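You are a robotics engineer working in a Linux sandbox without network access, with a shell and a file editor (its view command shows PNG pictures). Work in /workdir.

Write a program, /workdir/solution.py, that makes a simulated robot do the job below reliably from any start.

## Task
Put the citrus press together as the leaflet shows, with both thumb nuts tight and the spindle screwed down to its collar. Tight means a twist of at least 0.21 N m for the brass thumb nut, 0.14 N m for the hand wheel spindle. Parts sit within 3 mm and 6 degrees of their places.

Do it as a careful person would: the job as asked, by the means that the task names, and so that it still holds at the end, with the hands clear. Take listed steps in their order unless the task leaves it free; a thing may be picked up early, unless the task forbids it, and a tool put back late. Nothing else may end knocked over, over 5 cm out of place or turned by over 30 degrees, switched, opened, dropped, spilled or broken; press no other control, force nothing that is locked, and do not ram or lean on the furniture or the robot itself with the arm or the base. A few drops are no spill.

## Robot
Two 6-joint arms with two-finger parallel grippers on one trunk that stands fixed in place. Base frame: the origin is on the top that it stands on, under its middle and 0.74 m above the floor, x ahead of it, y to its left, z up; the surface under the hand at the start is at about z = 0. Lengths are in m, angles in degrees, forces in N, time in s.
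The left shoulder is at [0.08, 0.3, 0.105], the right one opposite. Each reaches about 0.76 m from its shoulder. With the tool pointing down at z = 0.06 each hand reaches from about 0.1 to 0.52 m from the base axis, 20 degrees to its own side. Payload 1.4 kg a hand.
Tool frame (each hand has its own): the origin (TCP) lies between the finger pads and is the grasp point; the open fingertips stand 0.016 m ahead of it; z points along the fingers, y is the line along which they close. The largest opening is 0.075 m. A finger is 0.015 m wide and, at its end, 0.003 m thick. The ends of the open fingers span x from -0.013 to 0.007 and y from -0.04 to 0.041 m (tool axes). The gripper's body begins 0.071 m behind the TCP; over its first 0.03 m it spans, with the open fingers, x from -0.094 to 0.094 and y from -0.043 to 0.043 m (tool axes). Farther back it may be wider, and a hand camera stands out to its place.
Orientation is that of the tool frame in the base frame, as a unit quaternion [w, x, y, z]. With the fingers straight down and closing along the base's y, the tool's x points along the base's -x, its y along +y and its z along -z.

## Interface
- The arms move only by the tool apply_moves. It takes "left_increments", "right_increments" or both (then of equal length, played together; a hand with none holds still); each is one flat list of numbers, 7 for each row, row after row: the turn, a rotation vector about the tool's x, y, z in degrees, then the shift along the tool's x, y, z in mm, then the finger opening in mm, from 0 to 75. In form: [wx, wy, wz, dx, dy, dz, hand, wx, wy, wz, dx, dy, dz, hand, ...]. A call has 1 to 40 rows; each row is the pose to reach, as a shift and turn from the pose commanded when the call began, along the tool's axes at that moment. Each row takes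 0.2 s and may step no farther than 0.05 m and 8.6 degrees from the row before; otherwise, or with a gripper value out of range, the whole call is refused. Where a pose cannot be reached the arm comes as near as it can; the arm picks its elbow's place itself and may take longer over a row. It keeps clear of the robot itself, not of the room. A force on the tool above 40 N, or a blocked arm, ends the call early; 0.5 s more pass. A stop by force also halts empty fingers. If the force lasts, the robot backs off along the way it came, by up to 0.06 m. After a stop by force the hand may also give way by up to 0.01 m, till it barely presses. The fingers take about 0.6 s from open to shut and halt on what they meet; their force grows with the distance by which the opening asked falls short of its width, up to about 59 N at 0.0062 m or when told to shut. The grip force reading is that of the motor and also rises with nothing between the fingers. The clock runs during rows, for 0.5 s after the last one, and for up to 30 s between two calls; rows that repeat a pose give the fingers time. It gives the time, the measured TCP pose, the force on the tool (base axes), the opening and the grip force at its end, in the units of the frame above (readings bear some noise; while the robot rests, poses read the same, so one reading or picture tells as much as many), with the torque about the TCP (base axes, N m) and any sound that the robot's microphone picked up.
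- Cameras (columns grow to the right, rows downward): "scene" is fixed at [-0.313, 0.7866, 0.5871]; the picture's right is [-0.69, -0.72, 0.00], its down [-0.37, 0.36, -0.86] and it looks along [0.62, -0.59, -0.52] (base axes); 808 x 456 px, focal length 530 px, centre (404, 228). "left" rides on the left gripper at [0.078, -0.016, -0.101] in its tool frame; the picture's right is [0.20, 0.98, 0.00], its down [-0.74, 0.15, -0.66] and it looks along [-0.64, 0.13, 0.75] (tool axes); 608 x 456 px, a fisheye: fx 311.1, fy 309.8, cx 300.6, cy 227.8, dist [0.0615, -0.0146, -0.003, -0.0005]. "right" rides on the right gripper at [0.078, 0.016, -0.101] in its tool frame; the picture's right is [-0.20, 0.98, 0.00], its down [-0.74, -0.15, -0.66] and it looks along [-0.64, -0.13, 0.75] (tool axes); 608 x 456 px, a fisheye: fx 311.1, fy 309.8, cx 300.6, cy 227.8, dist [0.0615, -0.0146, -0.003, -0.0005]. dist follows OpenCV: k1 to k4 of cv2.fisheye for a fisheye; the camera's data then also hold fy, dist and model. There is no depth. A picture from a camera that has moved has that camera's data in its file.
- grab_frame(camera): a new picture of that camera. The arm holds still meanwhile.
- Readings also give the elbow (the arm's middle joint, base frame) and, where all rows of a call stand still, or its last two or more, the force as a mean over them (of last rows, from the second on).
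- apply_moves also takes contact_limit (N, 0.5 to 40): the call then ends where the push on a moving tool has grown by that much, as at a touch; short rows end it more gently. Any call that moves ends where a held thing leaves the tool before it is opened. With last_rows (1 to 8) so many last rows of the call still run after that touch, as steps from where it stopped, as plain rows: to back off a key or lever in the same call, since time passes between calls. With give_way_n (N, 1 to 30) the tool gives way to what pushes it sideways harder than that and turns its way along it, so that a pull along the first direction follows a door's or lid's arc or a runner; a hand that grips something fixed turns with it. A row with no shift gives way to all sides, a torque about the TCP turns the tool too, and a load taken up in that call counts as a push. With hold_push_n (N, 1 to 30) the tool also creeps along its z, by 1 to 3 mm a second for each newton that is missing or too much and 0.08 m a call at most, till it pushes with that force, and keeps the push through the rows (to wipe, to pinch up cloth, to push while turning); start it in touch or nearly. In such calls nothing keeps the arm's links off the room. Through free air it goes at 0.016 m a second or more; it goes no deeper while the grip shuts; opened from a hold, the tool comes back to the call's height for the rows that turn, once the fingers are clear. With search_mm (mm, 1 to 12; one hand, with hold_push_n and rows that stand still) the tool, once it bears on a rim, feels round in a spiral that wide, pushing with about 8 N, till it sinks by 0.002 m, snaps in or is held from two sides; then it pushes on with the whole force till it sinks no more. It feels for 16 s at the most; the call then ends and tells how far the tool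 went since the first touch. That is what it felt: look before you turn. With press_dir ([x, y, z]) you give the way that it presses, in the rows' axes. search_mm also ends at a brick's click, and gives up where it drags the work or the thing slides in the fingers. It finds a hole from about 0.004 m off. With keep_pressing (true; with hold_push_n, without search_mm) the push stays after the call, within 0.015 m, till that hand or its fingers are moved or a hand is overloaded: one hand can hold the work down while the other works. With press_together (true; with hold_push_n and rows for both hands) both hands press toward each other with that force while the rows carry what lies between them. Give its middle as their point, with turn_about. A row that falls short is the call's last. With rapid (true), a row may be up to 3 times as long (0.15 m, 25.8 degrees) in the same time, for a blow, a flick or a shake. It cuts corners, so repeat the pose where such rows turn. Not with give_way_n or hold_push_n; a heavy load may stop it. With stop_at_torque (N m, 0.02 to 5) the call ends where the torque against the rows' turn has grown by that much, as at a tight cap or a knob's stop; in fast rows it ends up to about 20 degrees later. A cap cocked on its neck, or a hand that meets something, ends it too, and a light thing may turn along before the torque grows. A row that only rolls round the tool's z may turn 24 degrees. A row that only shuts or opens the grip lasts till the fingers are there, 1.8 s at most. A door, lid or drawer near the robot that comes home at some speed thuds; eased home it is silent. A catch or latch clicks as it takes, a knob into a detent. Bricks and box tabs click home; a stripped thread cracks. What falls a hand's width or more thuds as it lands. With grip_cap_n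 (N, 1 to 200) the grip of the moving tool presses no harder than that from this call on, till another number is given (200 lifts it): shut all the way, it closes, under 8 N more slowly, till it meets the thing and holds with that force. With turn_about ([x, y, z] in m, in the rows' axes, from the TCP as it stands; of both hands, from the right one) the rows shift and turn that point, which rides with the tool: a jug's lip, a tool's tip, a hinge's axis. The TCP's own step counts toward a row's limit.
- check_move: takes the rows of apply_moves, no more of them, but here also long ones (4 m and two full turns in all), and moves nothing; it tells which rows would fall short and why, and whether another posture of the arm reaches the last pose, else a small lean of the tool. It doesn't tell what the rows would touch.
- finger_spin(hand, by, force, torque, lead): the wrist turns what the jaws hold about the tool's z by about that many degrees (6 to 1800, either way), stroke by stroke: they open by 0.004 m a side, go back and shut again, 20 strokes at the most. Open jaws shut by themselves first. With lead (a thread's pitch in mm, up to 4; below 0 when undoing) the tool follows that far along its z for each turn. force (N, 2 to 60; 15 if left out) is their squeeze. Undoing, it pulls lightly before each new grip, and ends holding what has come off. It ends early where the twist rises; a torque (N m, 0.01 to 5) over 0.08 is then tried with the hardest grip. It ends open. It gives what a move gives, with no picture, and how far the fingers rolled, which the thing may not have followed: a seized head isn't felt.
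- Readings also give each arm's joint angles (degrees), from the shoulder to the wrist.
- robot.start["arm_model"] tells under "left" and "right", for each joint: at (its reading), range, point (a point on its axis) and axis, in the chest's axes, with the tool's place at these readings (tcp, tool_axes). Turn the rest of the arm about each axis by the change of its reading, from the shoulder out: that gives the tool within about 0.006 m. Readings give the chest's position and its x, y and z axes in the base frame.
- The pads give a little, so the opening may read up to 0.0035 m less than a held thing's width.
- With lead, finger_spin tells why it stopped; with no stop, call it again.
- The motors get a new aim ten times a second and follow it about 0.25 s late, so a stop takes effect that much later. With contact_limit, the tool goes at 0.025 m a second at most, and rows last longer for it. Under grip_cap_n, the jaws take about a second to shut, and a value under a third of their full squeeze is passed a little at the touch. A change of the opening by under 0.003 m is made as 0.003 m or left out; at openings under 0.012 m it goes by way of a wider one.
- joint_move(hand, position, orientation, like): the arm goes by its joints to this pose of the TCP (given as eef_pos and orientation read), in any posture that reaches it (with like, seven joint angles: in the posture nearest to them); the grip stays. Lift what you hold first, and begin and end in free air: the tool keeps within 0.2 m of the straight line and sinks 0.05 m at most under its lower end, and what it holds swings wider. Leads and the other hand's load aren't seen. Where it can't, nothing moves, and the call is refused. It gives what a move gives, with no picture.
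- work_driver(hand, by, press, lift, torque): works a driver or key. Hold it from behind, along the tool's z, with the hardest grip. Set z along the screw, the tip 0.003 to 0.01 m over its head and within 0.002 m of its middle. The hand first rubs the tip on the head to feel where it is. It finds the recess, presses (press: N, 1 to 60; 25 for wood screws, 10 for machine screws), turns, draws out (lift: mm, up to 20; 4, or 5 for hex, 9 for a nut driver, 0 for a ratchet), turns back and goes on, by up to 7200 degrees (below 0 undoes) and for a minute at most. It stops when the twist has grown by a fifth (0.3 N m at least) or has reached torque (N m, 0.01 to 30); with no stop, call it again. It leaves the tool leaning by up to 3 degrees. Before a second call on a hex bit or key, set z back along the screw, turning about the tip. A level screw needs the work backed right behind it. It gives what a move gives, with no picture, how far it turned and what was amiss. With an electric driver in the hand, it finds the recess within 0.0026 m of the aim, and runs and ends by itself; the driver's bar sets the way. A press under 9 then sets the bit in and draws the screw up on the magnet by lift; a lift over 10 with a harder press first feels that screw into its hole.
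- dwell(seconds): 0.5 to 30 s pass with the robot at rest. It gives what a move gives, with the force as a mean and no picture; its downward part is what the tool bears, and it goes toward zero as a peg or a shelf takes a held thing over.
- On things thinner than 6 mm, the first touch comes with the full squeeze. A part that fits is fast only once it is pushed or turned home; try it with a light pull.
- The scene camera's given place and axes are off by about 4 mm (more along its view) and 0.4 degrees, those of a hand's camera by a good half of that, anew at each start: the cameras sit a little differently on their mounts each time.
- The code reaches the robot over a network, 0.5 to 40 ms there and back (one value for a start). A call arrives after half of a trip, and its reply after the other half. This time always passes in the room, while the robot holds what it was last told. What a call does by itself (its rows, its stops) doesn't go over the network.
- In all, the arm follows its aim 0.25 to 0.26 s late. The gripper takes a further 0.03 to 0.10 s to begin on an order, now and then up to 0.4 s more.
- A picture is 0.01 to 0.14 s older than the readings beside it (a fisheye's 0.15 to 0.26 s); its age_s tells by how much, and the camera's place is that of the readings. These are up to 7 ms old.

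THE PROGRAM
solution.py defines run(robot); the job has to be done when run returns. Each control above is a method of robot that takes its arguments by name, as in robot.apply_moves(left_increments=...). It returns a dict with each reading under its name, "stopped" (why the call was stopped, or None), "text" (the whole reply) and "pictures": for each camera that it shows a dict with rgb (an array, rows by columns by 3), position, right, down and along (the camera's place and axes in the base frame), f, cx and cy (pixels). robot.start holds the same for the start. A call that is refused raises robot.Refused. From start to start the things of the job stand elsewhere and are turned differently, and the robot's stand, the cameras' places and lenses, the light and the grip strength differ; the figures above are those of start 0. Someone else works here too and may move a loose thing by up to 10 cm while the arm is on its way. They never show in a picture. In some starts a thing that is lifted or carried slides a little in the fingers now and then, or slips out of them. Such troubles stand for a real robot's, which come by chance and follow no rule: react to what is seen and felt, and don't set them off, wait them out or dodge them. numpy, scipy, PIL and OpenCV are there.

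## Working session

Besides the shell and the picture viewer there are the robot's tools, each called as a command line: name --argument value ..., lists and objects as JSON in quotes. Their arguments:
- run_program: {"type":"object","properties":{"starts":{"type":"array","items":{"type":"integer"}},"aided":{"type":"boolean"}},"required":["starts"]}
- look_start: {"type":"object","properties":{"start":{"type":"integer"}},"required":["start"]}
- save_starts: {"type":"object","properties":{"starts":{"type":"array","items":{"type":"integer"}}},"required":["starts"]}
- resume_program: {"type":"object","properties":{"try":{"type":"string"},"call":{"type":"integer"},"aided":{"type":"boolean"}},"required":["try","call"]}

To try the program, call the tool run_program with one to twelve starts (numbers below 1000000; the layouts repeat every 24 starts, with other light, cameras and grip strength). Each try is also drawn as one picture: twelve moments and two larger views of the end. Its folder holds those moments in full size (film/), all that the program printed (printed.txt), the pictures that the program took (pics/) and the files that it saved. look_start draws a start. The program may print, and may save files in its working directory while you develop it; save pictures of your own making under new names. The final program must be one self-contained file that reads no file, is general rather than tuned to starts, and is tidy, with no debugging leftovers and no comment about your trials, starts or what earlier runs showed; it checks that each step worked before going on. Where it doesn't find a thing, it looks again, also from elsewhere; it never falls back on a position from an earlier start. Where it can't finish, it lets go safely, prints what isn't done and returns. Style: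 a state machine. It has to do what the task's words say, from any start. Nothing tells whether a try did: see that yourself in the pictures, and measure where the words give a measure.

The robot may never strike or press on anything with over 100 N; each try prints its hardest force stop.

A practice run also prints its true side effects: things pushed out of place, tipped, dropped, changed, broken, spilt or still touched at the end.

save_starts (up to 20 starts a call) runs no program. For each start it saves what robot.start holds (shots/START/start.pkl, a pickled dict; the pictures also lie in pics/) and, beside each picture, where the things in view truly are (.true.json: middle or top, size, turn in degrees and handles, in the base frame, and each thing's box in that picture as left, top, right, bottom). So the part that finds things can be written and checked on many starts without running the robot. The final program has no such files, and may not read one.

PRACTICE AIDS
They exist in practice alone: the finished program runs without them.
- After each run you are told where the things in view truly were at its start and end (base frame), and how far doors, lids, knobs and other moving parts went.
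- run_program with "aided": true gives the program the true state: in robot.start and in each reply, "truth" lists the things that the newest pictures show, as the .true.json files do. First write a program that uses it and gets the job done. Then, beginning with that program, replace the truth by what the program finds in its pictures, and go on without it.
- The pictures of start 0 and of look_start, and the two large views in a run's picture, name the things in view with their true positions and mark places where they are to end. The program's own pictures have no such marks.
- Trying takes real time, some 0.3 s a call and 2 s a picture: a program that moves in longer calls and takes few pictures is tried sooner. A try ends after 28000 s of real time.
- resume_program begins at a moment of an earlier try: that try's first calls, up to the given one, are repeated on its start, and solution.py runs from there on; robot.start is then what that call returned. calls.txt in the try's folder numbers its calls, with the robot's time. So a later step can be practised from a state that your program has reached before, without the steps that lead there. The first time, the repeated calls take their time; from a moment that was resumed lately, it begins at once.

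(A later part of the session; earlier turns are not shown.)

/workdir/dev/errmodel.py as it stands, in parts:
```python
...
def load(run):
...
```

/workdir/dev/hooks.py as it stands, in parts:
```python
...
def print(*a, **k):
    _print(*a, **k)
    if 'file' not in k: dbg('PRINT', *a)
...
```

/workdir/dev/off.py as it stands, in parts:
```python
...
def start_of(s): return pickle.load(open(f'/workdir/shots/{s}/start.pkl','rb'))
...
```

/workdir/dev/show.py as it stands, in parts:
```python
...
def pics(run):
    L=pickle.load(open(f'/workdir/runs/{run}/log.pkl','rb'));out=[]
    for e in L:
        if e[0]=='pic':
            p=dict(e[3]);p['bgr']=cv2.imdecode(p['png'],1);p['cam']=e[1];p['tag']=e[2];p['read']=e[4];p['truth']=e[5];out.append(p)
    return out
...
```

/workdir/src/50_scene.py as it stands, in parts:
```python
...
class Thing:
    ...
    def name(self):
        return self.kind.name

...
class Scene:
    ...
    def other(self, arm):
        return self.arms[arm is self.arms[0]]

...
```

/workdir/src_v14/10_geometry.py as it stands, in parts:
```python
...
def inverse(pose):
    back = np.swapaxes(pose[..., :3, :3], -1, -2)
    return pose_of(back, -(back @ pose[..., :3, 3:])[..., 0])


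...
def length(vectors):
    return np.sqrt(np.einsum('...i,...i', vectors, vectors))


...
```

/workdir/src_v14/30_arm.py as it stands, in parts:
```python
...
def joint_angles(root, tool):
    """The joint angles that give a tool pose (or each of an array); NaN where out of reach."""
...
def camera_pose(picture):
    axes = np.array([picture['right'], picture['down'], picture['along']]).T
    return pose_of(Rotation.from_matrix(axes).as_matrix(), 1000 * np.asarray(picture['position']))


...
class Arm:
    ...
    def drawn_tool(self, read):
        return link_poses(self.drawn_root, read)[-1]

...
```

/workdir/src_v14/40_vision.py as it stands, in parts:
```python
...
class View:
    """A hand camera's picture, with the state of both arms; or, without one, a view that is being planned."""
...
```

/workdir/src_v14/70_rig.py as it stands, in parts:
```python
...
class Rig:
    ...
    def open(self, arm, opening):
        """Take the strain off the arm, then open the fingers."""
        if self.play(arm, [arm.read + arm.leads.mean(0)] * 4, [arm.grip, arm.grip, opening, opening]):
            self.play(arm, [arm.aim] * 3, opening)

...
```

```bash
cd /workdir; ls runs/025_start125; ls runs/025_start125/pics | head -8; ls runs/025_start125/pics | wc -l; head -c 1500 runs/025_start125/calls.txt; echo; f=$(ls runs/025_start125/pics/*.json | sed -n 20p); echo $f; cat $f; cat dev/off.py; cat dev/see.py
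```

```text
calls.txt
film
film.png
pics
printed.txt
solution.py
000_left.json
000_left.png
000_right.json
000_right.png
000_scene.json
000_scene.png
009_left.json
009_left.png
296
1 2.2 s apply_moves
2 4.4 s apply_moves
3 6.4 s apply_moves
4 8.5 s apply_moves
5 12.5 s apply_moves
6 16.5 s apply_moves
7 16.5 s grab_frame
8 18.5 s apply_moves
9 18.5 s grab_frame
10 20.9 s apply_moves
11 20.9 s grab_frame
12 23.6 s apply_moves
13 23.6 s grab_frame
14 27.0 s apply_moves
15 30.6 s apply_moves
16 30.6 s grab_frame
17 34.3 s apply_moves
18 34.4 s grab_frame
19 36.5 s apply_moves
20 36.6 s grab_frame
21 44.0 s apply_moves
22 44.1 s grab_frame
23 51.0 s apply_moves
24 51.0 s grab_frame
25 57.8 s apply_moves
26 57.8 s grab_frame
27 62.2 s apply_moves
28 65.7 s apply_moves
29 65.7 s grab_frame
30 72.3 s apply_moves
31 72.4 s grab_frame
32 80.8 s apply_moves
33 86.1 s apply_moves
34 86.1 s grab_frame
35 89.7 s apply_moves
36 89.7 s grab_frame
37 92.5 s apply_moves
38 92.6 s grab_frame
39 103.5 s apply_moves
40 109.3 s apply_moves
41 109.4 s grab_frame
42 112.1 s apply_moves
43 112.1 s grab_frame
44 115.8 s apply_moves
45 115.8 s grab_frame
46 123.9 s apply_moves
47 123.9 s grab_frame
48 127.1 s apply_moves
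49 127.2 s grab_frame
50 132.6 s apply_moves
51 132.6 s grab_frame
52 140.0 s apply_moves
53 143.9 s apply_moves
54 143.9 s grab_frame
55 155.3 s apply_moves
56 155.4 s grab_frame
57 164.8 s apply_moves
58 164.8 s grab_frame
59 189.8 s apply_moves
60 191.0 s apply_moves
61 191.0 s grab_frame
62 193.2 s apply_moves
63 197.3 s apply_moves
64 197.3 s grab_frame
65 198.8 s apply_moves
66 199.9 s apply_moves
67 201.2 s apply_moves
68 204.6 s apply_moves
69 204.6 s gr
runs/025_start125/pics/059_left.json
{"position": [0.338, 0.2808, 0.223], "right": [0.6447, 0.578, -0.5002], "down": [0.5672, 0.077, 0.82], "along": [0.5124, -0.8124, -0.2782], "f": 311.1, "cx": 300.6, "cy": 227.8, "fy": 309.8, "dist": [0.0615, -0.0146, -0.003, -0.0005], "model": "fisheye", "age_s": 0.163}"""offline helpers: load the src library and replay recorded pictures"""
import pickle,glob,sys,time,numpy as np,cv2
sys.path.insert(0,'/workdir/dev')
for f in sorted(glob.glob('/workdir/src/*.py')): exec(compile(open(f).read(),f,'exec'))
np.set_printoptions(precision=2,linewidth=220,suppress=True)
NAMES={'press base':BASE,'steel juice cup':CUP,'yellow pulp sieve':SIEVE,'funnel cradle':CRADLE,'press funnel':FUNNEL,'orange reamer cone':CONE,'press dome':DOME,'green yoke':YOKE,'long black sleeve':SLEEVE,'hand wheel spindle':SPINDLE,'brass thumb nut':NUT,'beech peg board':BOARD,'leaflet':LEAFLET}
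def true_pose(t):
    k=NAMES[t['name']];c=np.array(t['centre'])*1000
    return shift(*c)@turn(Z,t['yaw'])@turn(Y,t['tilt'])@shift(z=-t['size'][2]*500)
def old_views(run,scene):
    import lib0
    L=pickle.load(open(f'/workdir/runs/{run}/log.pkl','rb'));V=[];arms={a.name:a for a in scene.arms}
    for e in L:
        if e[0]=='move':
            for a in scene.arms: a.take(e[4])
            arms[e[1]].aim=lib0.ik(e[1],e[2],e[3])
        if e[0]=='pic':
            p=dict(e[3]);p['rgb']=cv2.imdecode(p['png'],1)[:,:,::-1].copy();v=View(p,arms[e[1]],scene.other(arms[e[1]]));v.truth=e[5];v.tag=e[2];V.append(v)
    return V
def start_of(s): return pickle.load(open(f'/workdir/shots/{s}/start.pkl','rb'))
def overlay(scene,v,k=2,things=None,flip=True):
    im=cv2.resize((255*(v.rgb[:,:,::-1]/255.)**.75).astype(np.uint8),None,fx=k,fy=k,interpolation=cv2.INTER_CUBIC)
    for t in things or scene.known():
        w=t.world();P,_=scene.visible_edges(v,t,w)
        for u in v.lens.pixels(carry(inverse(v.camera())@w,P)):
            u=((u+.5)*k).astype(int);im[u[1]-(k>2):u[1]+1,u[0]-(k>2):u[0]+1]=(0,0,255) if t.kind.colour not in('orange',) else (255,0,0)
    return cv2.rotate(im,cv2.ROTATE_180) if flip else im
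def grid(ims,n,path='/tmp/a.png'):
    h=max(i.shape[0] for i in ims);w=max(i.shape[1] for i in ims)
    ims=[cv2.copyMakeBorder(i,0,h-i.shape[0],0,w-i.shape[1],cv2.BORDER_CONSTANT) for i in ims]
    while len(ims)%n: ims.append(np.zeros_like(ims[0]))
    cv2.imwrite(path,np.vstack([np.hstack(ims[i:i+n]) for i in range(0,len(ims),n)]))
def seed(scene,T,noise=0):
    used=set()
    for t in T:
        if t['name'] not in NAMES: continue
        th=[x for x in scene.all(NAMES[t['name']]) if x not in used][0];used.add(th)
        th.true=true_pose(t);scene.put(th,shift(*RANDOM.normal(size=2)*noise)@th.true,None,[.02,.02,3*bool(th.kind.period),3+noise,3+noise,.1] if th.kind is not SPINDLE else [2,2,3,3,3,1])
import zlib,io
_hk=open('/workdir/dev/hooks.py').read()
exec(_hk[:_hk.index('class _Robot')].replace("_G = globals()","_G = globals()\nclass _Robot: pass"))
def entries(run):
    with open(f'/workdir/runs/{run}/log.pkl','rb') as f:
        while 1:
            try: yield pickle.load(f)
            except EOFError: return
def snap(e,start):
    sc,v=_loads(zlib.decompress(e[2]));sc.fixtures=Scene(start).fixtures;v.rgb=cv2.imdecode(v.rgb,1);v.truth=e[3];return sc,v
def views_of(run):
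    """fresh scene + all views of a run, bound to it"""
    V=[]
    for e in entries(run):
        if e[0]=='start': st=e[1];sc=Scene(st)
        if e[0]=='view':
            _,v=snap(e,st);v.arm=sc.arms[v.arm.side<0];v.lens=v.arm.lens;v.arm_balls=getattr(v,'arm_balls',None) or v.other_arm;V.append(v)
    T={(t['name'],tuple(t['centre'])):t for t in st.get('truth',[])+[t for v in V for t in v.truth or []]}
    return sc,V,list(T.values()),st
def why(sc,arm,q,opening,ignore=(),load=()):
    c,r=arm.balls(q,opening,load);c=c[0];n0=len(load);out=[((c[:,2]-r)[30+n0:-4].min(),'floor',(c[:,2]-r)[30+n0:-4].argmin()+30+n0)]
    for n,(sh,p) in [('fix',f) for f in sc.fixtures]+[(t.name,(t.kind.shape,t.world())) for t in sc.known() if t not in ignore]:
        g=sh.gap(carry(inverse(p),c));g=(g-r)[:-4 if n=='fix' else None];out.append((g.min(),n,g.argmin()))
    g=(sc.walls[:,3]-c@sc.walls[:,:3].T).min(1)-r;g=np.minimum(g,6+14*g/SILL);out.append((g.min(),'wall',g.argmin()))
    out.append((2*arm.body_gap(q)[0]-15,'body',0))
    return [(round(g),n,int(i)-n0,c[i].round().astype(int).tolist()) for g,n,i in sorted(out)[:2]]
"""see.py RUN call[:zoom] ... -> /tmp/a.png : pictures with the scene (after measuring) drawn in"""
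exec(open('/workdir/dev/off.py').read())
run=sys.argv[1];want={int(a.split(':')[0]):a.split(':')[1:] for a in sys.argv[2:]};ims=[]
for e in entries(run):
    if e[0]=='start': st=e[1]
    if e[0]=='view' and e[1] in want:
        sc,v=snap(e,st);o=sc.measure(v);z=want[e[1]]
        print(e[1],v.arm.name,{t.name:(round(float(s.agreement),2),s.count) for t,s in o.items()})
        if z:
            th=[t for t in sc.known() if t.name.startswith(z[0])];held=[t for t in th if isinstance(t.holder,Arm)]
            u=[v.lens.pixels(carry(inverse(v.camera())@t.world(),[t.kind.shape.middle]))[0] for t in held or th]
            u=min(u,key=lambda u:length(u-v.lens.centre));k=int(z[1]) if len(z)>1 else 4
            im=overlay(sc,v,k,flip=False);x,y=(u*k).astype(int);x=np.clip(x,300,im.shape[1]-300);y=np.clip(y,225,im.shape[0]-225)
            im=cv2.rotate(im[y-225:y+225,x-300:x+300],cv2.ROTATE_180)
        else: im=overlay(sc,v,1)
        ims.append(cv2.putText(im.copy(),str(e[1]),(5,20),0,.6,(0,255,255),2))
grid(ims,2 if len(ims)>1 else 1)
```

View /workdir/runs/025_start125/film.png

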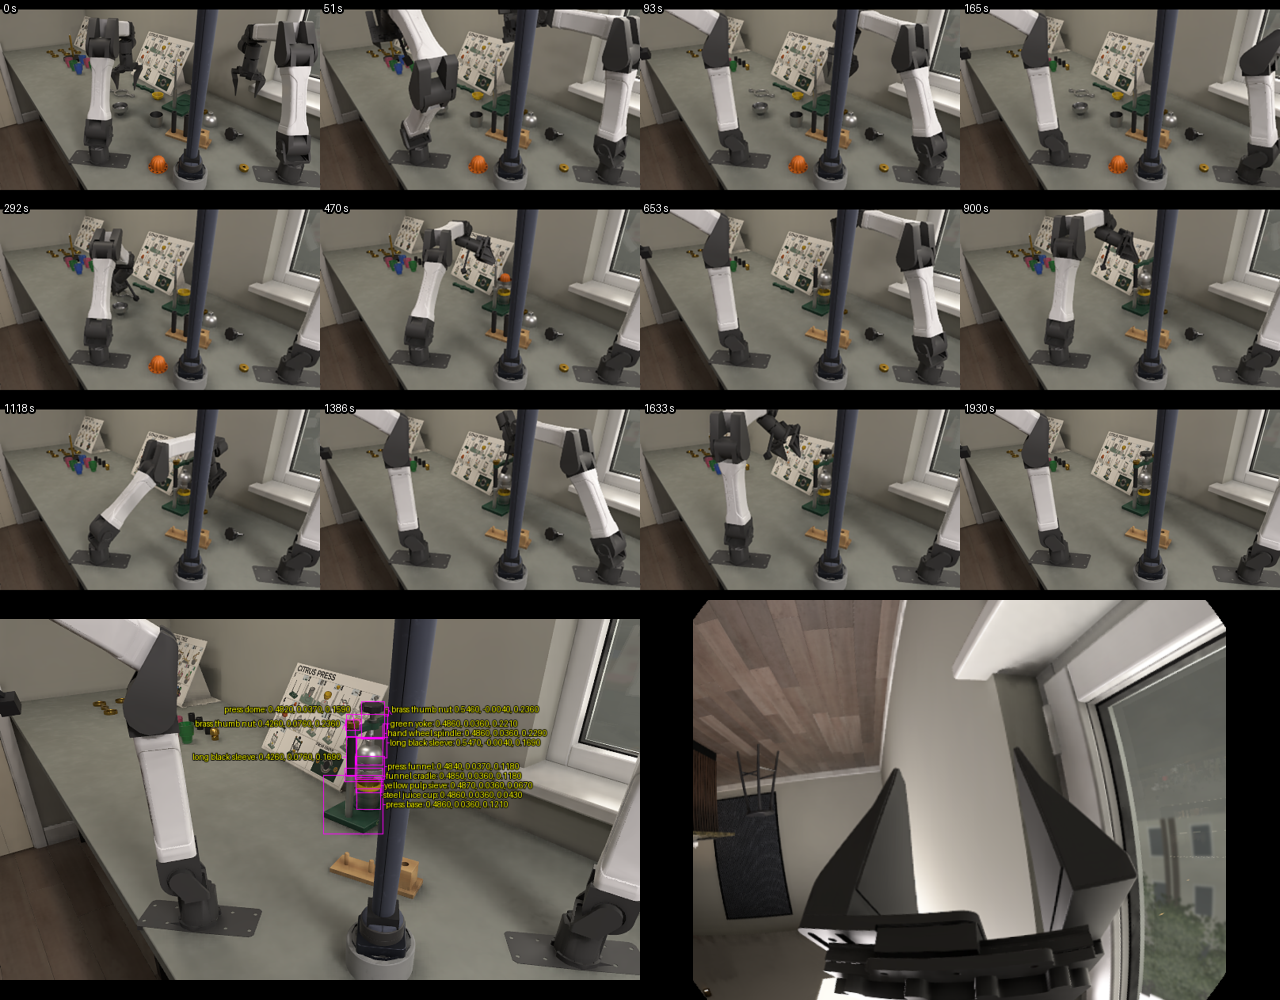

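```bash
cd /workdir; sed -n 1,150p src/40_vision.py
```

```text
# ---------------------------------------------------------------------------------------------
# Pictures
# ---------------------------------------------------------------------------------------------
# Each colour as a range of brightness, redness and blueness (logarithms, against the table's).
COLOURS = {
    'green': ((-1.4, 0.3), (-1.2, -0.13), (-0.32, 0.08)),
    'yellow': ((-0.5, 0.9), (0.06, 0.32), (-4, -0.55)),
    'brass': ((-1.0, 0.9), (0.1, 0.38), (-4, -0.4)),
    'orange': ((-1.0, 0.9), (0.36, 1.5), (-4, -0.18)),
    'beech': ((-0.6, 1.0), (0.1, 0.34), (-0.45, -0.09)),
    'black': ((-4, -0.33), (-0.1, 0.22), (-0.22, 0.15)),
    'steel': ((-1.2, 1.5), (-0.1, 0.14), (-0.14, 0.2)),
}


def sample(image, pixels):
    pixels = pixels.astype(np.float32)
    return cv2.remap(image, pixels[..., 0], pixels[..., 1], cv2.INTER_LINEAR)


class View:
    """A hand camera's picture, with the state of both arms; or, without one, a view that is being planned."""

    def __init__(self, arm, other, rgb=None, q=None):
        self.arm, self.lens, self.opening, self.rgb = arm, arm.lens, arm.opening, rgb
        self.read, self.lag = (arm.read, arm.aim - arm.read) if q is None else (arm.reading_for(q), 0.0)
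        self.other_hand = hand_shapes(other.tool(), other.opening)
        centres, radii = other.balls(other.q, other.opening)
        own_centres, _ = arm.balls(arm.q if q is None else q, arm.opening)
        bulk, links = slice(2 * len(FINGER_BALLS), None), slice(-sum(map(len, LINK_BALLS.values())), None)
        self.arm_balls = np.vstack([centres[0, bulk], own_centres[0, links]]), np.r_[radii[bulk], radii[links]]

    def camera(self):
        return self.arm.tool(self.read + self.arm.joint_error(self.read, self.lag)) @ self.arm.mount

    def screened(self, points):
        """Whether the robot itself is in the way of points given in the base frame."""
        camera = self.camera()
        eye, hidden = camera[:3, 3], behind_balls(camera[:3, 3], points, *self.arm_balls)
        for shape, pose in hand_shapes(camera @ inverse(self.arm.mount), self.opening) + self.other_hand:
            hidden |= shape.hides(carry(inverse(pose), [eye])[0], carry(inverse(pose), points))
        return hidden

    @lru_cache(5)
    def slopes(self):
        """The colour gradients along the columns and the rows, and the square of their noise."""
        image = cv2.GaussianBlur(np.sqrt(self.rgb.astype(np.float32) * 255), (0, 0), 0.8)
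        across, down = cv2.Sobel(image, -1, 1, 0) / 8, cv2.Sobel(image, -1, 0, 1) / 8
        return across, down, 3 * np.median((across[::4, ::4] ** 2 + down[::4, ::4] ** 2).sum(-1)) + 2

    @lru_cache(12)
    def grain(self, blur):
        """For each pixel the cosine and sine of twice the edge normal's angle, scaled by its clarity."""
        if blur:
            return cv2.GaussianBlur(self.grain(0), (0, 0), blur)
        across, down, noise = self.slopes()
        uu, vv, uv = (np.einsum('ijk,ijk->ij', a, b) for a, b in ((across, across), (down, down), (across, down)))
        return np.dstack([uu - vv, 2 * uv]) / (uu + vv + 3 * np.float32(noise))[..., None]

    def colours(self, table):
        """For each pixel a bit for each of the COLOURS that it has, given some pixels of the table."""
        red, green, blue = cv2.split(np.log(cv2.GaussianBlur(self.rgb.astype(np.float32), (0, 0), 1) + 4))
        tones = np.dstack([green, red - green, blue - green])
        tones -= np.median(tones[table[:, 1].astype(int), table[:, 0].astype(int)], 0)
        return sum(cv2.inRange(tones, *np.array(ranges).T) & 1 << bit for bit, ranges in enumerate(COLOURS.values()))


def behind_balls(eye, points, centres, radii):
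    ray, centres = points - eye, centres - eye
    nearest = np.clip(unit(ray) @ centres.T, 0, length(ray)[:, None])
    return (length(centres) ** 2 - 2 * nearest * (unit(ray) @ centres.T) + nearest ** 2 < radii ** 2).any(1)


def sight_worth(lens, camera, points):
    """How much a camera, or each of an array, can tell of points on the table: the nearer and steeper the more."""
    ray = camera[..., None, :3, 3] - points
    steepness = unit(ray)[..., Z]
    shown = lens.covers(lens.pixels(carry(inverse(camera), points))) & (steepness > 0.55)
    return shown * (steepness * 300 / np.maximum(length(ray), 300)) ** 2


class Outline:
    """Edge points of a thing in a picture, and how they move with a twist of the thing."""

    def __init__(self, view, relative, points, directions):
        self.view = view
        self.pixels = view.lens.pixels(carry(relative, points))
        moves = np.stack([view.lens.pixels(carry(relative, points + 0.01 * axis)) - self.pixels for axis in np.eye(3)], -1) * 100
        self.slopes = np.concatenate([np.radians(np.cross(points[:, None], moves)), moves], -1)
        tangents = unit(np.einsum('nij,nj->ni', moves, directions))
        self.normals = np.c_[-tangents[:, 1], tangents[:, 0]]
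        self.normal_slopes = np.einsum('ni,nij->nj', self.normals, self.slopes)

    def doubt(self, covariance):
        """By how many pixels the points may be off, given the covariance of the twist."""
        return np.sqrt(np.einsum('nij,jk,nik->n', self.slopes, covariance, self.slopes).mean())

    def search(self, covariance):
        """The likely twist that best lays the outline on the picture's edges, by an annealed random search."""
        some = RANDOM.permutation(len(self.pixels))[:150]
        root = np.linalg.cholesky(covariance + 1e-9 * np.eye(6))
        _, sizes, axes = np.linalg.svd(self.normal_slopes[some] @ root / np.sqrt(len(some)), full_matrices=False)
        root = root @ axes.T  # its columns move the outline by `sizes` pixels
        moves, (nx, ny) = self.slopes[some] @ root, self.normals[some].T
        doubled = np.c_[nx * nx - ny * ny, 2 * nx * ny]
        reach, scale, best = 1.3 * sizes[0], 1.3, np.zeros((1, 6))
        count = int(np.clip(150 * sizes[0], 300, 2000))
        while reach > 0.4:
            trials = np.vstack([best, best[RANDOM.integers(len(best), size=count)] + scale * RANDOM.normal(size=(count, 6))])
            blur = 3 if reach > 5 else 1.5 if reach > 2 else 0.5
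            grain = sample(self.view.grain(blur), self.pixels[some] + np.moveaxis(moves @ trials.T, 2, 0))
            score = (grain * doubled).sum(2).mean(1) - 0.002 * (trials ** 2).sum(1)
            best = trials[np.argsort(-score)[:count // 40]]
            reach *= 0.65
            scale = np.minimum(reach / (sizes + 1e-9), 0.9)
        return root @ best[0]

    def find_edges(self, reach):
        """Look along each normal for edges that run the right way: their offsets and their clarity."""
        across, down, noise = self.view.slopes()
        offsets = np.arange(-reach, reach + 0.1, 0.5)
        pixels = self.pixels[:, None] + offsets[:, None] * self.normals[:, None]
        across, down = sample(across, pixels), sample(down, pixels)
        nx, ny = self.normals.T[:, :, None, None]
        normal, askew = length(across * nx + down * ny), length(down * nx - across * ny)[:, 1:-1]
        before, here, after = normal[:, :-2], normal[:, 1:-1], normal[:, 2:]
        peak = (here > before) & (here >= after)
        self.offsets = offsets[1:-1] + peak * 0.25 * (before - after) / np.minimum(before - 2 * here + after, -1e-6)
        self.clarity = peak * here ** 2 / (here ** 2 + 3 * askew ** 2 + 2 * noise)

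    def match(self, twist, spread):
        """Match the points softly to the edges near them: the information on the twist and its pull."""
        likelihood = self.clarity * np.exp(-0.5 * ((self.offsets - (self.normal_slopes @ twist)[:, None]) / spread) ** 2)
        total = likelihood.sum(1)
        weight = total / (total + 0.15) * np.minimum(self.clarity.max(1) + 0.1, 1) / max(spread, 0.7) ** 2
        offset = (likelihood * self.offsets).sum(1) / (total + 1e-12)
        self.agreement = likelihood.max(1)
        return self.normal_slopes.T * weight @ self.normal_slopes, self.normal_slopes.T @ (weight * offset)


class Overhead:
    """The evidence of several views, laid on a grid over the table at a number of heights."""

    CELL, COARSE, LEVEL, LEVELS = 3.0, 4, 6.0, 11

    def __init__(self, scene, views, low=(-220, -760), high=(900, 780)):
        self.low = np.array(low, float)
        columns, rows = np.ceil((np.array(high) - low) / self.CELL / self.COARSE).astype(int)
        self.size = (columns * self.COARSE, rows * self.COARSE)
        xy = np.stack(np.meshgrid(np.arange(columns), np.arange(rows)), -1)
```

```bash
cd /workdir; sed -n 140,275p src/50_scene.py; sed -n 95,160p src/10_geometry.py
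```

```text
    def relative_slopes(self, view, thing):
        return adjoint(inverse(thing.world())) @ (self.slopes(thing) - self.arm_slopes(view.arm, view.read, view.lag, True))

    def absorb(self, slopes, information, pull):
        """The Kalman update for a measurement in information form."""
        shared = self.covariance @ slopes.T
        gain = shared @ np.linalg.inv(np.eye(len(pull)) + information @ slopes @ shared)
        change = gain @ pull
        self.covariance -= gain @ information @ shared.T
        self.covariance = (self.covariance + self.covariance.T) / 2
        for arm in self.arms:
            arm.calibration += change[arm.slot]
        for thing in self.known():
            thing.pose = thing.pose @ twisted(change[thing.slot])

    # --- fitting outlines ---

    def hidden(self, view, points, things):
        eye, hidden = view.camera()[:3, 3], view.screened(points)
        for shape, pose in self.fixtures + [(thing.kind.shape, thing.world()) for thing in things]:
            hidden |= shape.hides(carry(inverse(pose), [eye])[0], carry(inverse(pose), points))
        return hidden

    def visible_edges(self, view, thing, world):
        """The edge points (in its own axes) that a thing at that pose would show in the view."""
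        shape, relative = thing.kind.shape, inverse(view.camera()) @ world
        middle = carry(relative, [shape.middle])[0]
        if angle_between(middle, np.eye(3)[Z]) > 60 + np.degrees(shape.size / length(middle)) or length(middle) > 800:
            return np.zeros((2, 0, 3))
        eye = inverse(relative)[:3, 3]
        points, directions = shape.edges(eye, np.clip(length(middle) / 75, max(1.5, shape.size / 45), 12))
        shown = view.lens.covers(view.lens.pixels(carry(relative, points)))
        shown &= length(np.cross(unit(points - eye), directions)) > 0.25
        shown[shown] = ~shape.hides(eye, points[shown])
        others = [other for other in self.known() if other is not thing]
        shown[shown] = ~self.hidden(view, carry(world, points[shown]), others)
        return points[shown], directions[shown]

    def sight(self, view, thing):
        """Fit a thing's outline to a picture, within what is known of its pose. None if too little shows."""
        world = thing.world()
        relative = inverse(view.camera()) @ world
        points, directions = self.visible_edges(view, thing, world)
        if len(points) < FEW_POINTS:
            return None
        slopes = self.relative_slopes(view, thing)
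        prior = slopes @ self.covariance @ slopes.T + 1e-6 * np.eye(6)
        outline, twist = Outline(view, relative, points, directions), np.zeros(6)
        doubt = outline.doubt(prior)
        if doubt > 1.5:
            twist = outline.search(prior)
        for spreads in ((2.5, 2, 1.5), (1.5, 1.2, 1), (1, 0.8, 0.7, 0.7))[0 if doubt > 8 else 1 if doubt > 1.5 else 2:]:
            if twist.any():
                points, directions = self.visible_edges(view, thing, world @ twisted(twist))
                if len(points) < FEW_POINTS:
                    return None
                outline = Outline(view, relative @ twisted(twist), points, directions)
            outline.find_edges(round(2 * spreads[0]) + 2)
            start = twist
            for spread in spreads:
                information, pull = outline.match(twist - start, spread)
                pull = pull + information @ start
                twist = np.linalg.solve(information + np.linalg.inv(prior), pull)
        # The edges of one picture err together: by a shift, by their scale and by a slight turn.
        eye, middle = inverse(relative)[:3, 3], points.mean(0)
        pixel = length(middle - eye) / view.lens.focal[0]
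        share = pixel / np.sqrt((length(points - middle) ** 2).mean())
        facing = Rotation.align_vectors([middle - eye], [[0, 0, 1]])[0].as_matrix()
        common = adjoint(pose_of(facing, middle)) * [15 * share, 15 * share, 6 * share, 0.15 * pixel, 0.15 * pixel,
                                                     0.25 * share * length(middle - eye)]
        weaken = np.linalg.inv(np.eye(6) + information @ common @ common.T)
        return Sighting(twist, weaken @ information, weaken @ pull, outline.agreement.mean(), len(points))

    def measure(self, view, things=None):
        """Update the scene from a picture. Returns the sighting of each thing that should show in it."""
        self.moved(view.arm, view.read)
        sightings = {}
        for thing in self.known() if things is None else things:
            sighting = self.sight(view, thing)
            if sighting:
                sightings[thing] = sighting
                if sighting.agreement > thing.kind.agreement and thing.kind is not LEAFLET:
                    self.absorb(self.relative_slopes(view, thing), sighting.information, sighting.pull)
        self.moved(view.arm, view.arm.read)
        return sightings

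    def refit(self, view, thing, spreads, frame=None, least=None):
        """Measure a thing that may have shifted by a little, or else by up to about one of the growing spreads.

        Returns whether it was found, or None if too little of it shows.
        """
        before, fits, least = self.state(), [], least or thing.kind.agreement
        first, *wider = np.asarray(spreads, float)
        for spread, penalty in [(0.1 * first, 0), (0.4 * first, 0.015), (first, 0.035)] + [(each, 0.07) for each in wider]:
            self.loosen(thing, spread, frame)
            sighting = self.measure(view, [thing]).get(thing)
            if sighting:
                fits.append((sighting.agreement - penalty, sighting.agreement, self.state()))
            self.restore(before)
            if not sighting or sighting.agreement > max(0.5, thing.agreement - 0.04):
                break
        if not fits:
            return None
        merit, agreement, state = max(fits, key=lambda fit: fit[0])
        if merit < least:
            return False
        self.restore(state)
        thing.agreement = agreement
        return True

    # --- finding things ---

    def state(self):
        return (self.covariance.copy(), dict(self.last_read), [arm.calibration.copy() for arm in self.arms],
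                [(thing.pose, thing.holder) for thing in self.things])

    def restore(self, state):
        covariance, last_read, calibrations, poses = state
        self.covariance, self.last_read = covariance.copy(), dict(last_read)
        for arm, calibration in zip(self.arms, calibrations):
            arm.calibration = calibration.copy()
        for thing, (pose, holder) in zip(self.things, poses):
            thing.pose, thing.holder = pose, holder

    def best_views(self, views, thing, count):
        """The views that show the most of a thing from the nearest."""
        world, worth = thing.world(), []
        for view in views:
            points, _ = self.visible_edges(view, thing, world)
            worth.append(len(points) / length(view.camera()[:3, 3] - world[:3, 3]) * (len(points) >= FEW_POINTS))
        return [views[i] for i in np.argsort(worth)[::-1][:count] if worth[i]]

    def try_out(self, thing, guesses, views, holder=None):
        """Fit a thing to several views from each guess (merit, pose, spread). Keep the best, if it is good."""
        before, best, best_score = self.state(), None, thing.kind.agreement
        self.at = np.array([x, 0.0, 0.0])
        self.smooth = smooth
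        self.low = self.profile[:, 1].min()
        self.radius, self.high = self.profile.max(0)
        inside = np.zeros((int(2 * (self.high - self.low + 2 * FAR)) + 1, int(2 * (self.radius + FAR)) + 1), np.uint8)
        cv2.fillPoly(inside, [np.round(2 * (self.profile + [0, FAR - self.low])).astype(np.int32)], 1)
        self.gaps = (distance_transform_edt(1 - inside) - distance_transform_edt(inside)) / 2

    def corners(self):
        return self.at + [(x, y, z) for x in (-self.radius, self.radius)
                          for y in (-self.radius, self.radius) for z in (self.low, self.high)]

    def gap(self, points):
        """Distance of the points from the solid (below zero inside)."""
        row = np.clip(2 * (points[:, 2] - self.low + FAR) + 0.5, 0, self.gaps.shape[0] - 1)
        column = np.minimum(2 * np.hypot(points[:, 0] - self.at[0], points[:, 1]) + 0.5, self.gaps.shape[1] - 1)
        return self.gaps[row.astype(int), column.astype(int)]

    def outline(self, eye, spacing):
        """Points and directions along the rims, and along the flanks as seen from the eye."""
        pieces, eye = [], eye - self.at
        for index, (radius, height) in enumerate(self.profile):
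            if radius > 0:
                count = 4 * max(2, int(round(np.pi * radius / spacing / 2)))
                angle = (np.arange(count) + 0.5) * 2 * np.pi / count
                if index in self.smooth:
                    dr, dz = np.diff(self.profile[index - 1:index + 2], axis=0).T
                    facing = np.outer(eye[0] * np.cos(angle) + eye[1] * np.sin(angle) - radius, dz) - (eye[2] - height) * dr
                    angle = angle[facing.prod(1) < 0]
                cos, sin = np.cos(angle), np.sin(angle)
                pieces.append((np.c_[radius * cos, radius * sin, 0 * sin + height], np.c_[-sin, cos, 0 * sin]))
        for (r0, z0), (r1, z1) in zip(self.profile, self.profile[1:]):
            if z1 - z0 < 1.5 or r0 + r1 == 0:
                continue
            grazing = (r0 + (r1 - r0) * (eye[2] - z0) / (z1 - z0)) / max(np.hypot(eye[0], eye[1]), 1e-6)
            if abs(grazing) < 1:
                for angle in np.arctan2(eye[1], eye[0]) + np.arccos(grazing) * np.array([1, -1]):
                    cos, sin = np.cos(angle), np.sin(angle)
                    pieces.append(along(np.array([r0 * cos, r0 * sin, z0]), np.array([r1 * cos, r1 * sin, z1]), spacing))
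        points, directions = map(np.vstack, zip(*pieces))
        return points + self.at, directions

    def hides(self, eye, points):
        """Whether the solid lies between the eye and each point."""
        ray, eye = points - eye, eye - self.at
        reach = length(ray)[:, None]
        dx, dy, dz = (ray / reach).T[:, :, None]
        (r0, z0), (r1, z1) = self.profile.T, np.roll(self.profile, -1, 0).T
        flat = z0 == z1
        slope = (r1 - r0) / np.where(flat, 1, z1 - z0)
        radius = r0 + slope * (eye[2] - z0)
        a = dx * dx + dy * dy - (slope * dz) ** 2
        b = eye[0] * dx + eye[1] * dy - radius * slope * dz
        root = b * b - a * (eye[0] ** 2 + eye[1] ** 2 - radius ** 2)
        with np.errstate(divide='ignore', invalid='ignore'):
            run = (z0 - eye[2]) / dz
            hit = flat & (run > 0) & (run < reach - SKIN)
            across = np.hypot(eye[0] + run * dx, eye[1] + run * dy)
            hit &= (across - r0) * (across - r1) < 0
            for sign in (1, -1):
                run = (sign * np.sqrt(root) - b) / a
                height = eye[2] + run * dz
                hit |= ~flat & (run > 0) & (run < reach - SKIN) & ((height - z0) * (height - z1) < 0)
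        return hit.any(1)
```

save_starts --starts '[120,125,129]'

```text
shots/120: start.pkl, pics/000_scene.true.json, pics/000_right.true.json, pics/000_left.true.json
shots/125: start.pkl, pics/000_scene.true.json, pics/000_right.true.json, pics/000_left.true.json
shots/129: start.pkl, pics/000_scene.true.json, pics/000_right.true.json, pics/000_left.true.json
```

```bash
cd /workdir; sed -n 275,362p src/50_scene.py; cat > dev/pics.py <<'E'
"""views rebuilt from the pictures of a final (unlogged) run"""
exec(open('/workdir/dev/off.py').read())
import json,os,re
def pic_views(run,sc):
    arms={a.name:a for a in sc.arms};V=[]
    for a in sc.arms: a.read=a.aim=a.aside.copy()
    for f in sorted(glob.glob(f'/workdir/runs/{run}/pics/*.json')):
        n,c=os.path.basename(f)[:-5].split('_')
        if c=='scene' or int(n)==0: continue
        p=json.load(open(f));a=arms[c];o=sc.other(a);o.read=o.aim=o.aside.copy()
        a.read=a.aim=joint_angles(a.drawn_root,camera_pose(p)@inverse(a.drawn_mount))
        v=View(a,o,cv2.imread(f[:-5]+'.png')[:,:,::-1].copy());v.call=int(n);V.append(v)
    return V
E
python3 - <<'E'
exec(open('/workdir/dev/pics.py').read())
for s,b in ((125,(486,36)),(129,(350,85)),(120,(307,29))):
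    sc=Scene(start_of(s));V=pic_views(f'025_start{s}',sc)
    print(s,' '.join('%d%s:%d,%d'%(v.call,v.arm.name[0],length(v.arm.drawn_tool(v.read)[:2,3]-b),v.arm.drawn_tool(v.read)[2,3]) for v in V if 150<v.call<420))
E
```

```text
        before, best, best_score = self.state(), None, thing.kind.agreement
        for merit, pose, spread in guesses:
            self.put(thing, pose, holder, spread)
            chosen = self.best_views(views, thing, 4)
            scores = [sighting.agreement for view in chosen[:2] for sighting in self.measure(view, [thing]).values()]
            if max(scores, default=0) > 0.7 * best_score:
                scores = [sighting.agreement for view in chosen[::-1] for sighting in self.measure(view, [thing]).values()]
            score = np.sum(scores) / (len(scores) + 0.3) + 0.5 * (merit - 0.2)
            if score > best_score:
                best, best_score = self.state(), score
            self.restore(before)
        if best:
            self.restore(best)
            thing.agreement = best_score
        return best is not None

    def free(self, xy, ignore=()):
        """Whether the middle of a further thing could be at these places on the table."""
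        points = np.c_[xy, np.full(len(xy), 10)]
        taken = (points @ self.walls[:, :3].T > self.walls[:, 3] - 25).any(1) & self.wall_found
        taken |= np.min([length(points - arm.foot[:3, 3]) for arm in self.arms], 0) > 800
        for shape, pose in self.fixtures + [(thing.kind.shape, thing.world()) for thing in self.known() if thing not in ignore]:
            inside = carry(inverse(pose), points)
            taken |= ((inside > shape.low - [10, 10, 0]) & (inside < shape.high + 10)).all(1) & (shape.gap(inside) < 35)
        return ~taken

    def detect(self, thing, overhead):
        """Look for a thing on the table where nothing else is. Returns whether it was found."""
        thing.pose, thing.holder, guesses = None, None, []
        for rest in thing.rests:
            spread = [0.02, 0.02, 3 if thing.kind.period else 0.02, 3, 3, 0.1] if rest[Z, Z] > 0.99 else [0.7, 0.7, 4, 3, 3, 0.4]
            guesses += [(merit, pose, spread) for merit, pose in overhead.candidates(thing.kind, rest, self.free)]
        guesses.sort(key=lambda guess: -guess[0])
        guesses = [guess for guess in guesses[:4] if guess[0] > 0.6 * guesses[0][0]]
        return self.try_out(thing, guesses, overhead.views)

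    def detect_base(self, views):
        """Find the base in a single picture, as the arms' pictures do not agree before it has calibrated them."""
        guesses = [(*guess, view) for view in views
                   for guess in Overhead(self, [view]).candidates(BASE, shift(), self.free, 1)]
        before = self.state()
        for _, pose, view in sorted(guesses, key=lambda guess: -guess[0])[:3]:
            self.put(self.base, pose, None, [0.02, 0.02, 20, 100, 100, 0.1])
            ray = unit(carry(inverse(pose), [view.camera()[:3, 3]])[0])
            information = np.diag([0, 0, 1, 1, 1, 1]) / 25 - np.outer(np.r_[0, 0, 0, ray], np.r_[0, 0, 0, ray]) / 25
            self.absorb(self.relative_slopes(view, self.base), information, np.zeros(6))
            sighting = self.measure(view).get(self.base)
            if sighting and sighting.agreement > BASE.agreement + 0.1:
                self.calibrate([other for other in views if other is not view])
                return True
            self.restore(before)
        return False

    def wall_behind(self, leaflet, overhead):
        """The plane of the wall: it stands behind the leaflet, and along the table's edges."""
        wall = overhead.straightest(leaflet.pose) @ shift(y=LEAFLET.shape.high[Y] + 10)
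        return np.array([[*wall[:3, Y], wall[:3, Y] @ wall[:3, 3]]])

    def detect_wall(self, views):
        """Look for the leaflet and the wall. They count as found once further pictures show them where they were."""
        leaflet, = self.all(LEAFLET)
        before, leaflet.pose = leaflet.pose, None
        overhead = Overhead(self, views)
        if self.detect(leaflet, overhead):
            wall = self.wall_behind(leaflet, overhead)
            if min(wall[0, 3] - wall[0, :3] @ pose[:3, 3] for pose in [self.base.pose] + [arm.foot for arm in self.arms]) < 100:
                leaflet.pose = None
            elif before is not None and (np.abs(twist_of(inverse(before) @ leaflet.pose)) < [1, 1, 10, 40, 40, 5]).all():
                self.walls, self.wall_found = wall, True
        return self.wall_found

    def calibrate(self, views):
        """Measure the base in the views, in each turn taking the one that leaves the least room for a mistake."""
        edges = {view: self.visible_edges(view, self.base, self.base.world()) for view in views}
        views = [view for view in views if len(edges[view][0]) > 5 * FEW_POINTS]

        def risk(view):
            slopes = self.relative_slopes(view, self.base)
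            outline = Outline(view, inverse(view.camera()) @ self.base.world(), *edges[view])
            return (outline.doubt(slopes @ self.covariance @ slopes.T) + 2) / len(outline.pixels)

        while views:
            view = min(views, key=risk)
            views.remove(view)
            self.measure(view, [self.base])


125 151l:40,268 152r:70,284 154l:40,268 155r:70,284 167r:70,285 168l:52,164 172l:330,117 175l:336,45 181l:336,117 185l:37,175 190l:37,146 195l:39,182 201r:426,98 203r:426,25 209r:424,100 213r:9,164 214l:82,200 221r:10,166 222l:82,200 230l:81,200 231r:16,184 235l:183,144 238l:186,64 246l:226,226 249l:270,263 251l:167,237 253l:182,145 256l:185,68 262l:183,135 265l:5,238 268l:7,239 275l:7,194 284l:13,231 286l:248,131 288l:249,60 294l:248,133 299l:75,297 300r:113,290 314r:113,289 315l:102,261 318r:252,126 321r:257,54 326r:254,125 331r:80,278 332l:74,300 336r:79,279 337l:74,300 347l:73,298 348r:63,231 352l:295,96 355l:299,18 362l:299,89 366l:6,261 367r:96,299 373l:6,262 374r:96,299 385r:94,298 386l:5,268 389l:456,107 393l:461,27 398l:457,101 402l:72,267 403r:179,303 410r:179,304 411l:93,285 415l:69,263
129 152l:347,77 155l:347,4 159l:346,77 164l:48,258 165r:92,294 174r:92,294 175l:50,154 178r:236,127 182r:238,51 185r:238,119 188r:40,183 192r:38,152 196r:37,180 198r:173,105 201r:174,32 205r:173,102 210r:4,176 211l:98,224 222l:97,224 223r:7,202 227r:313,139 230r:317,64 234r:315,133 237r:2,236 241r:5,242 246r:5,196 254r:5,227 258l:245,132 261l:250,56 266l:250,124 271l:82,286 272r:91,286 280r:91,287 281l:93,243 286r:274,133 288r:272,62 293r:272,137 297r:74,300 298l:26,270 302r:74,303 303l:25,270 312l:25,270 313r:119,192 317l:257,87 320l:257,4 327l:259,80 333l:15,264 334r:131,313 342r:131,312 343l:13,265 346l:160,88 350l:163,17 354l:162,92 358l:84,264 359r:159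,290 367r:158,291 368l:67,276 372l:83,259 389l:82,245 401l:82,243 413l:82,240
120 151l:479,92 158l:312,88 160l:310,15 165l:311,89 170l:35,271 171r:115,301 179r:115,300 180l:37,165 184l:213,130 187l:219,55 191l:217,128 195l:35,184 199l:34,185 203l:35,154 212l:35,178 215r:157,106 218r:156,25 222r:157,97 226r:13,170 227l:68,191 239l:67,191 240r:23,206 243r:362,125 247r:366,53 251r:366,129 254r:12,229 256r:13,231 259r:12,191 264r:11,219 267l:196,146 270l:196,64 277l:196,140 281l:75,302 282r:72,300 286l:74,302 287r:72,300 297r:71,299 298l:86,266 301r:157,121 305r:161,50 309r:162,126 313r:82,292 314l:67,293 321l:67,293 322r:101,253 325l:265,86 328l:269,16 335l:230,143 337l:420,160 340l:321,225 342l:265,96 344l:265,23 347l:267,95 351l:1,270 352r:99,302 357l:1,271 358r:99,302 366r:98,302 367l:10,263 370l:185,92 373l:192,18 379l:190,91 383l:71,273 384r:114,302 392r:113,302 393l:74,289 398l:71,274 411l:70,259
```

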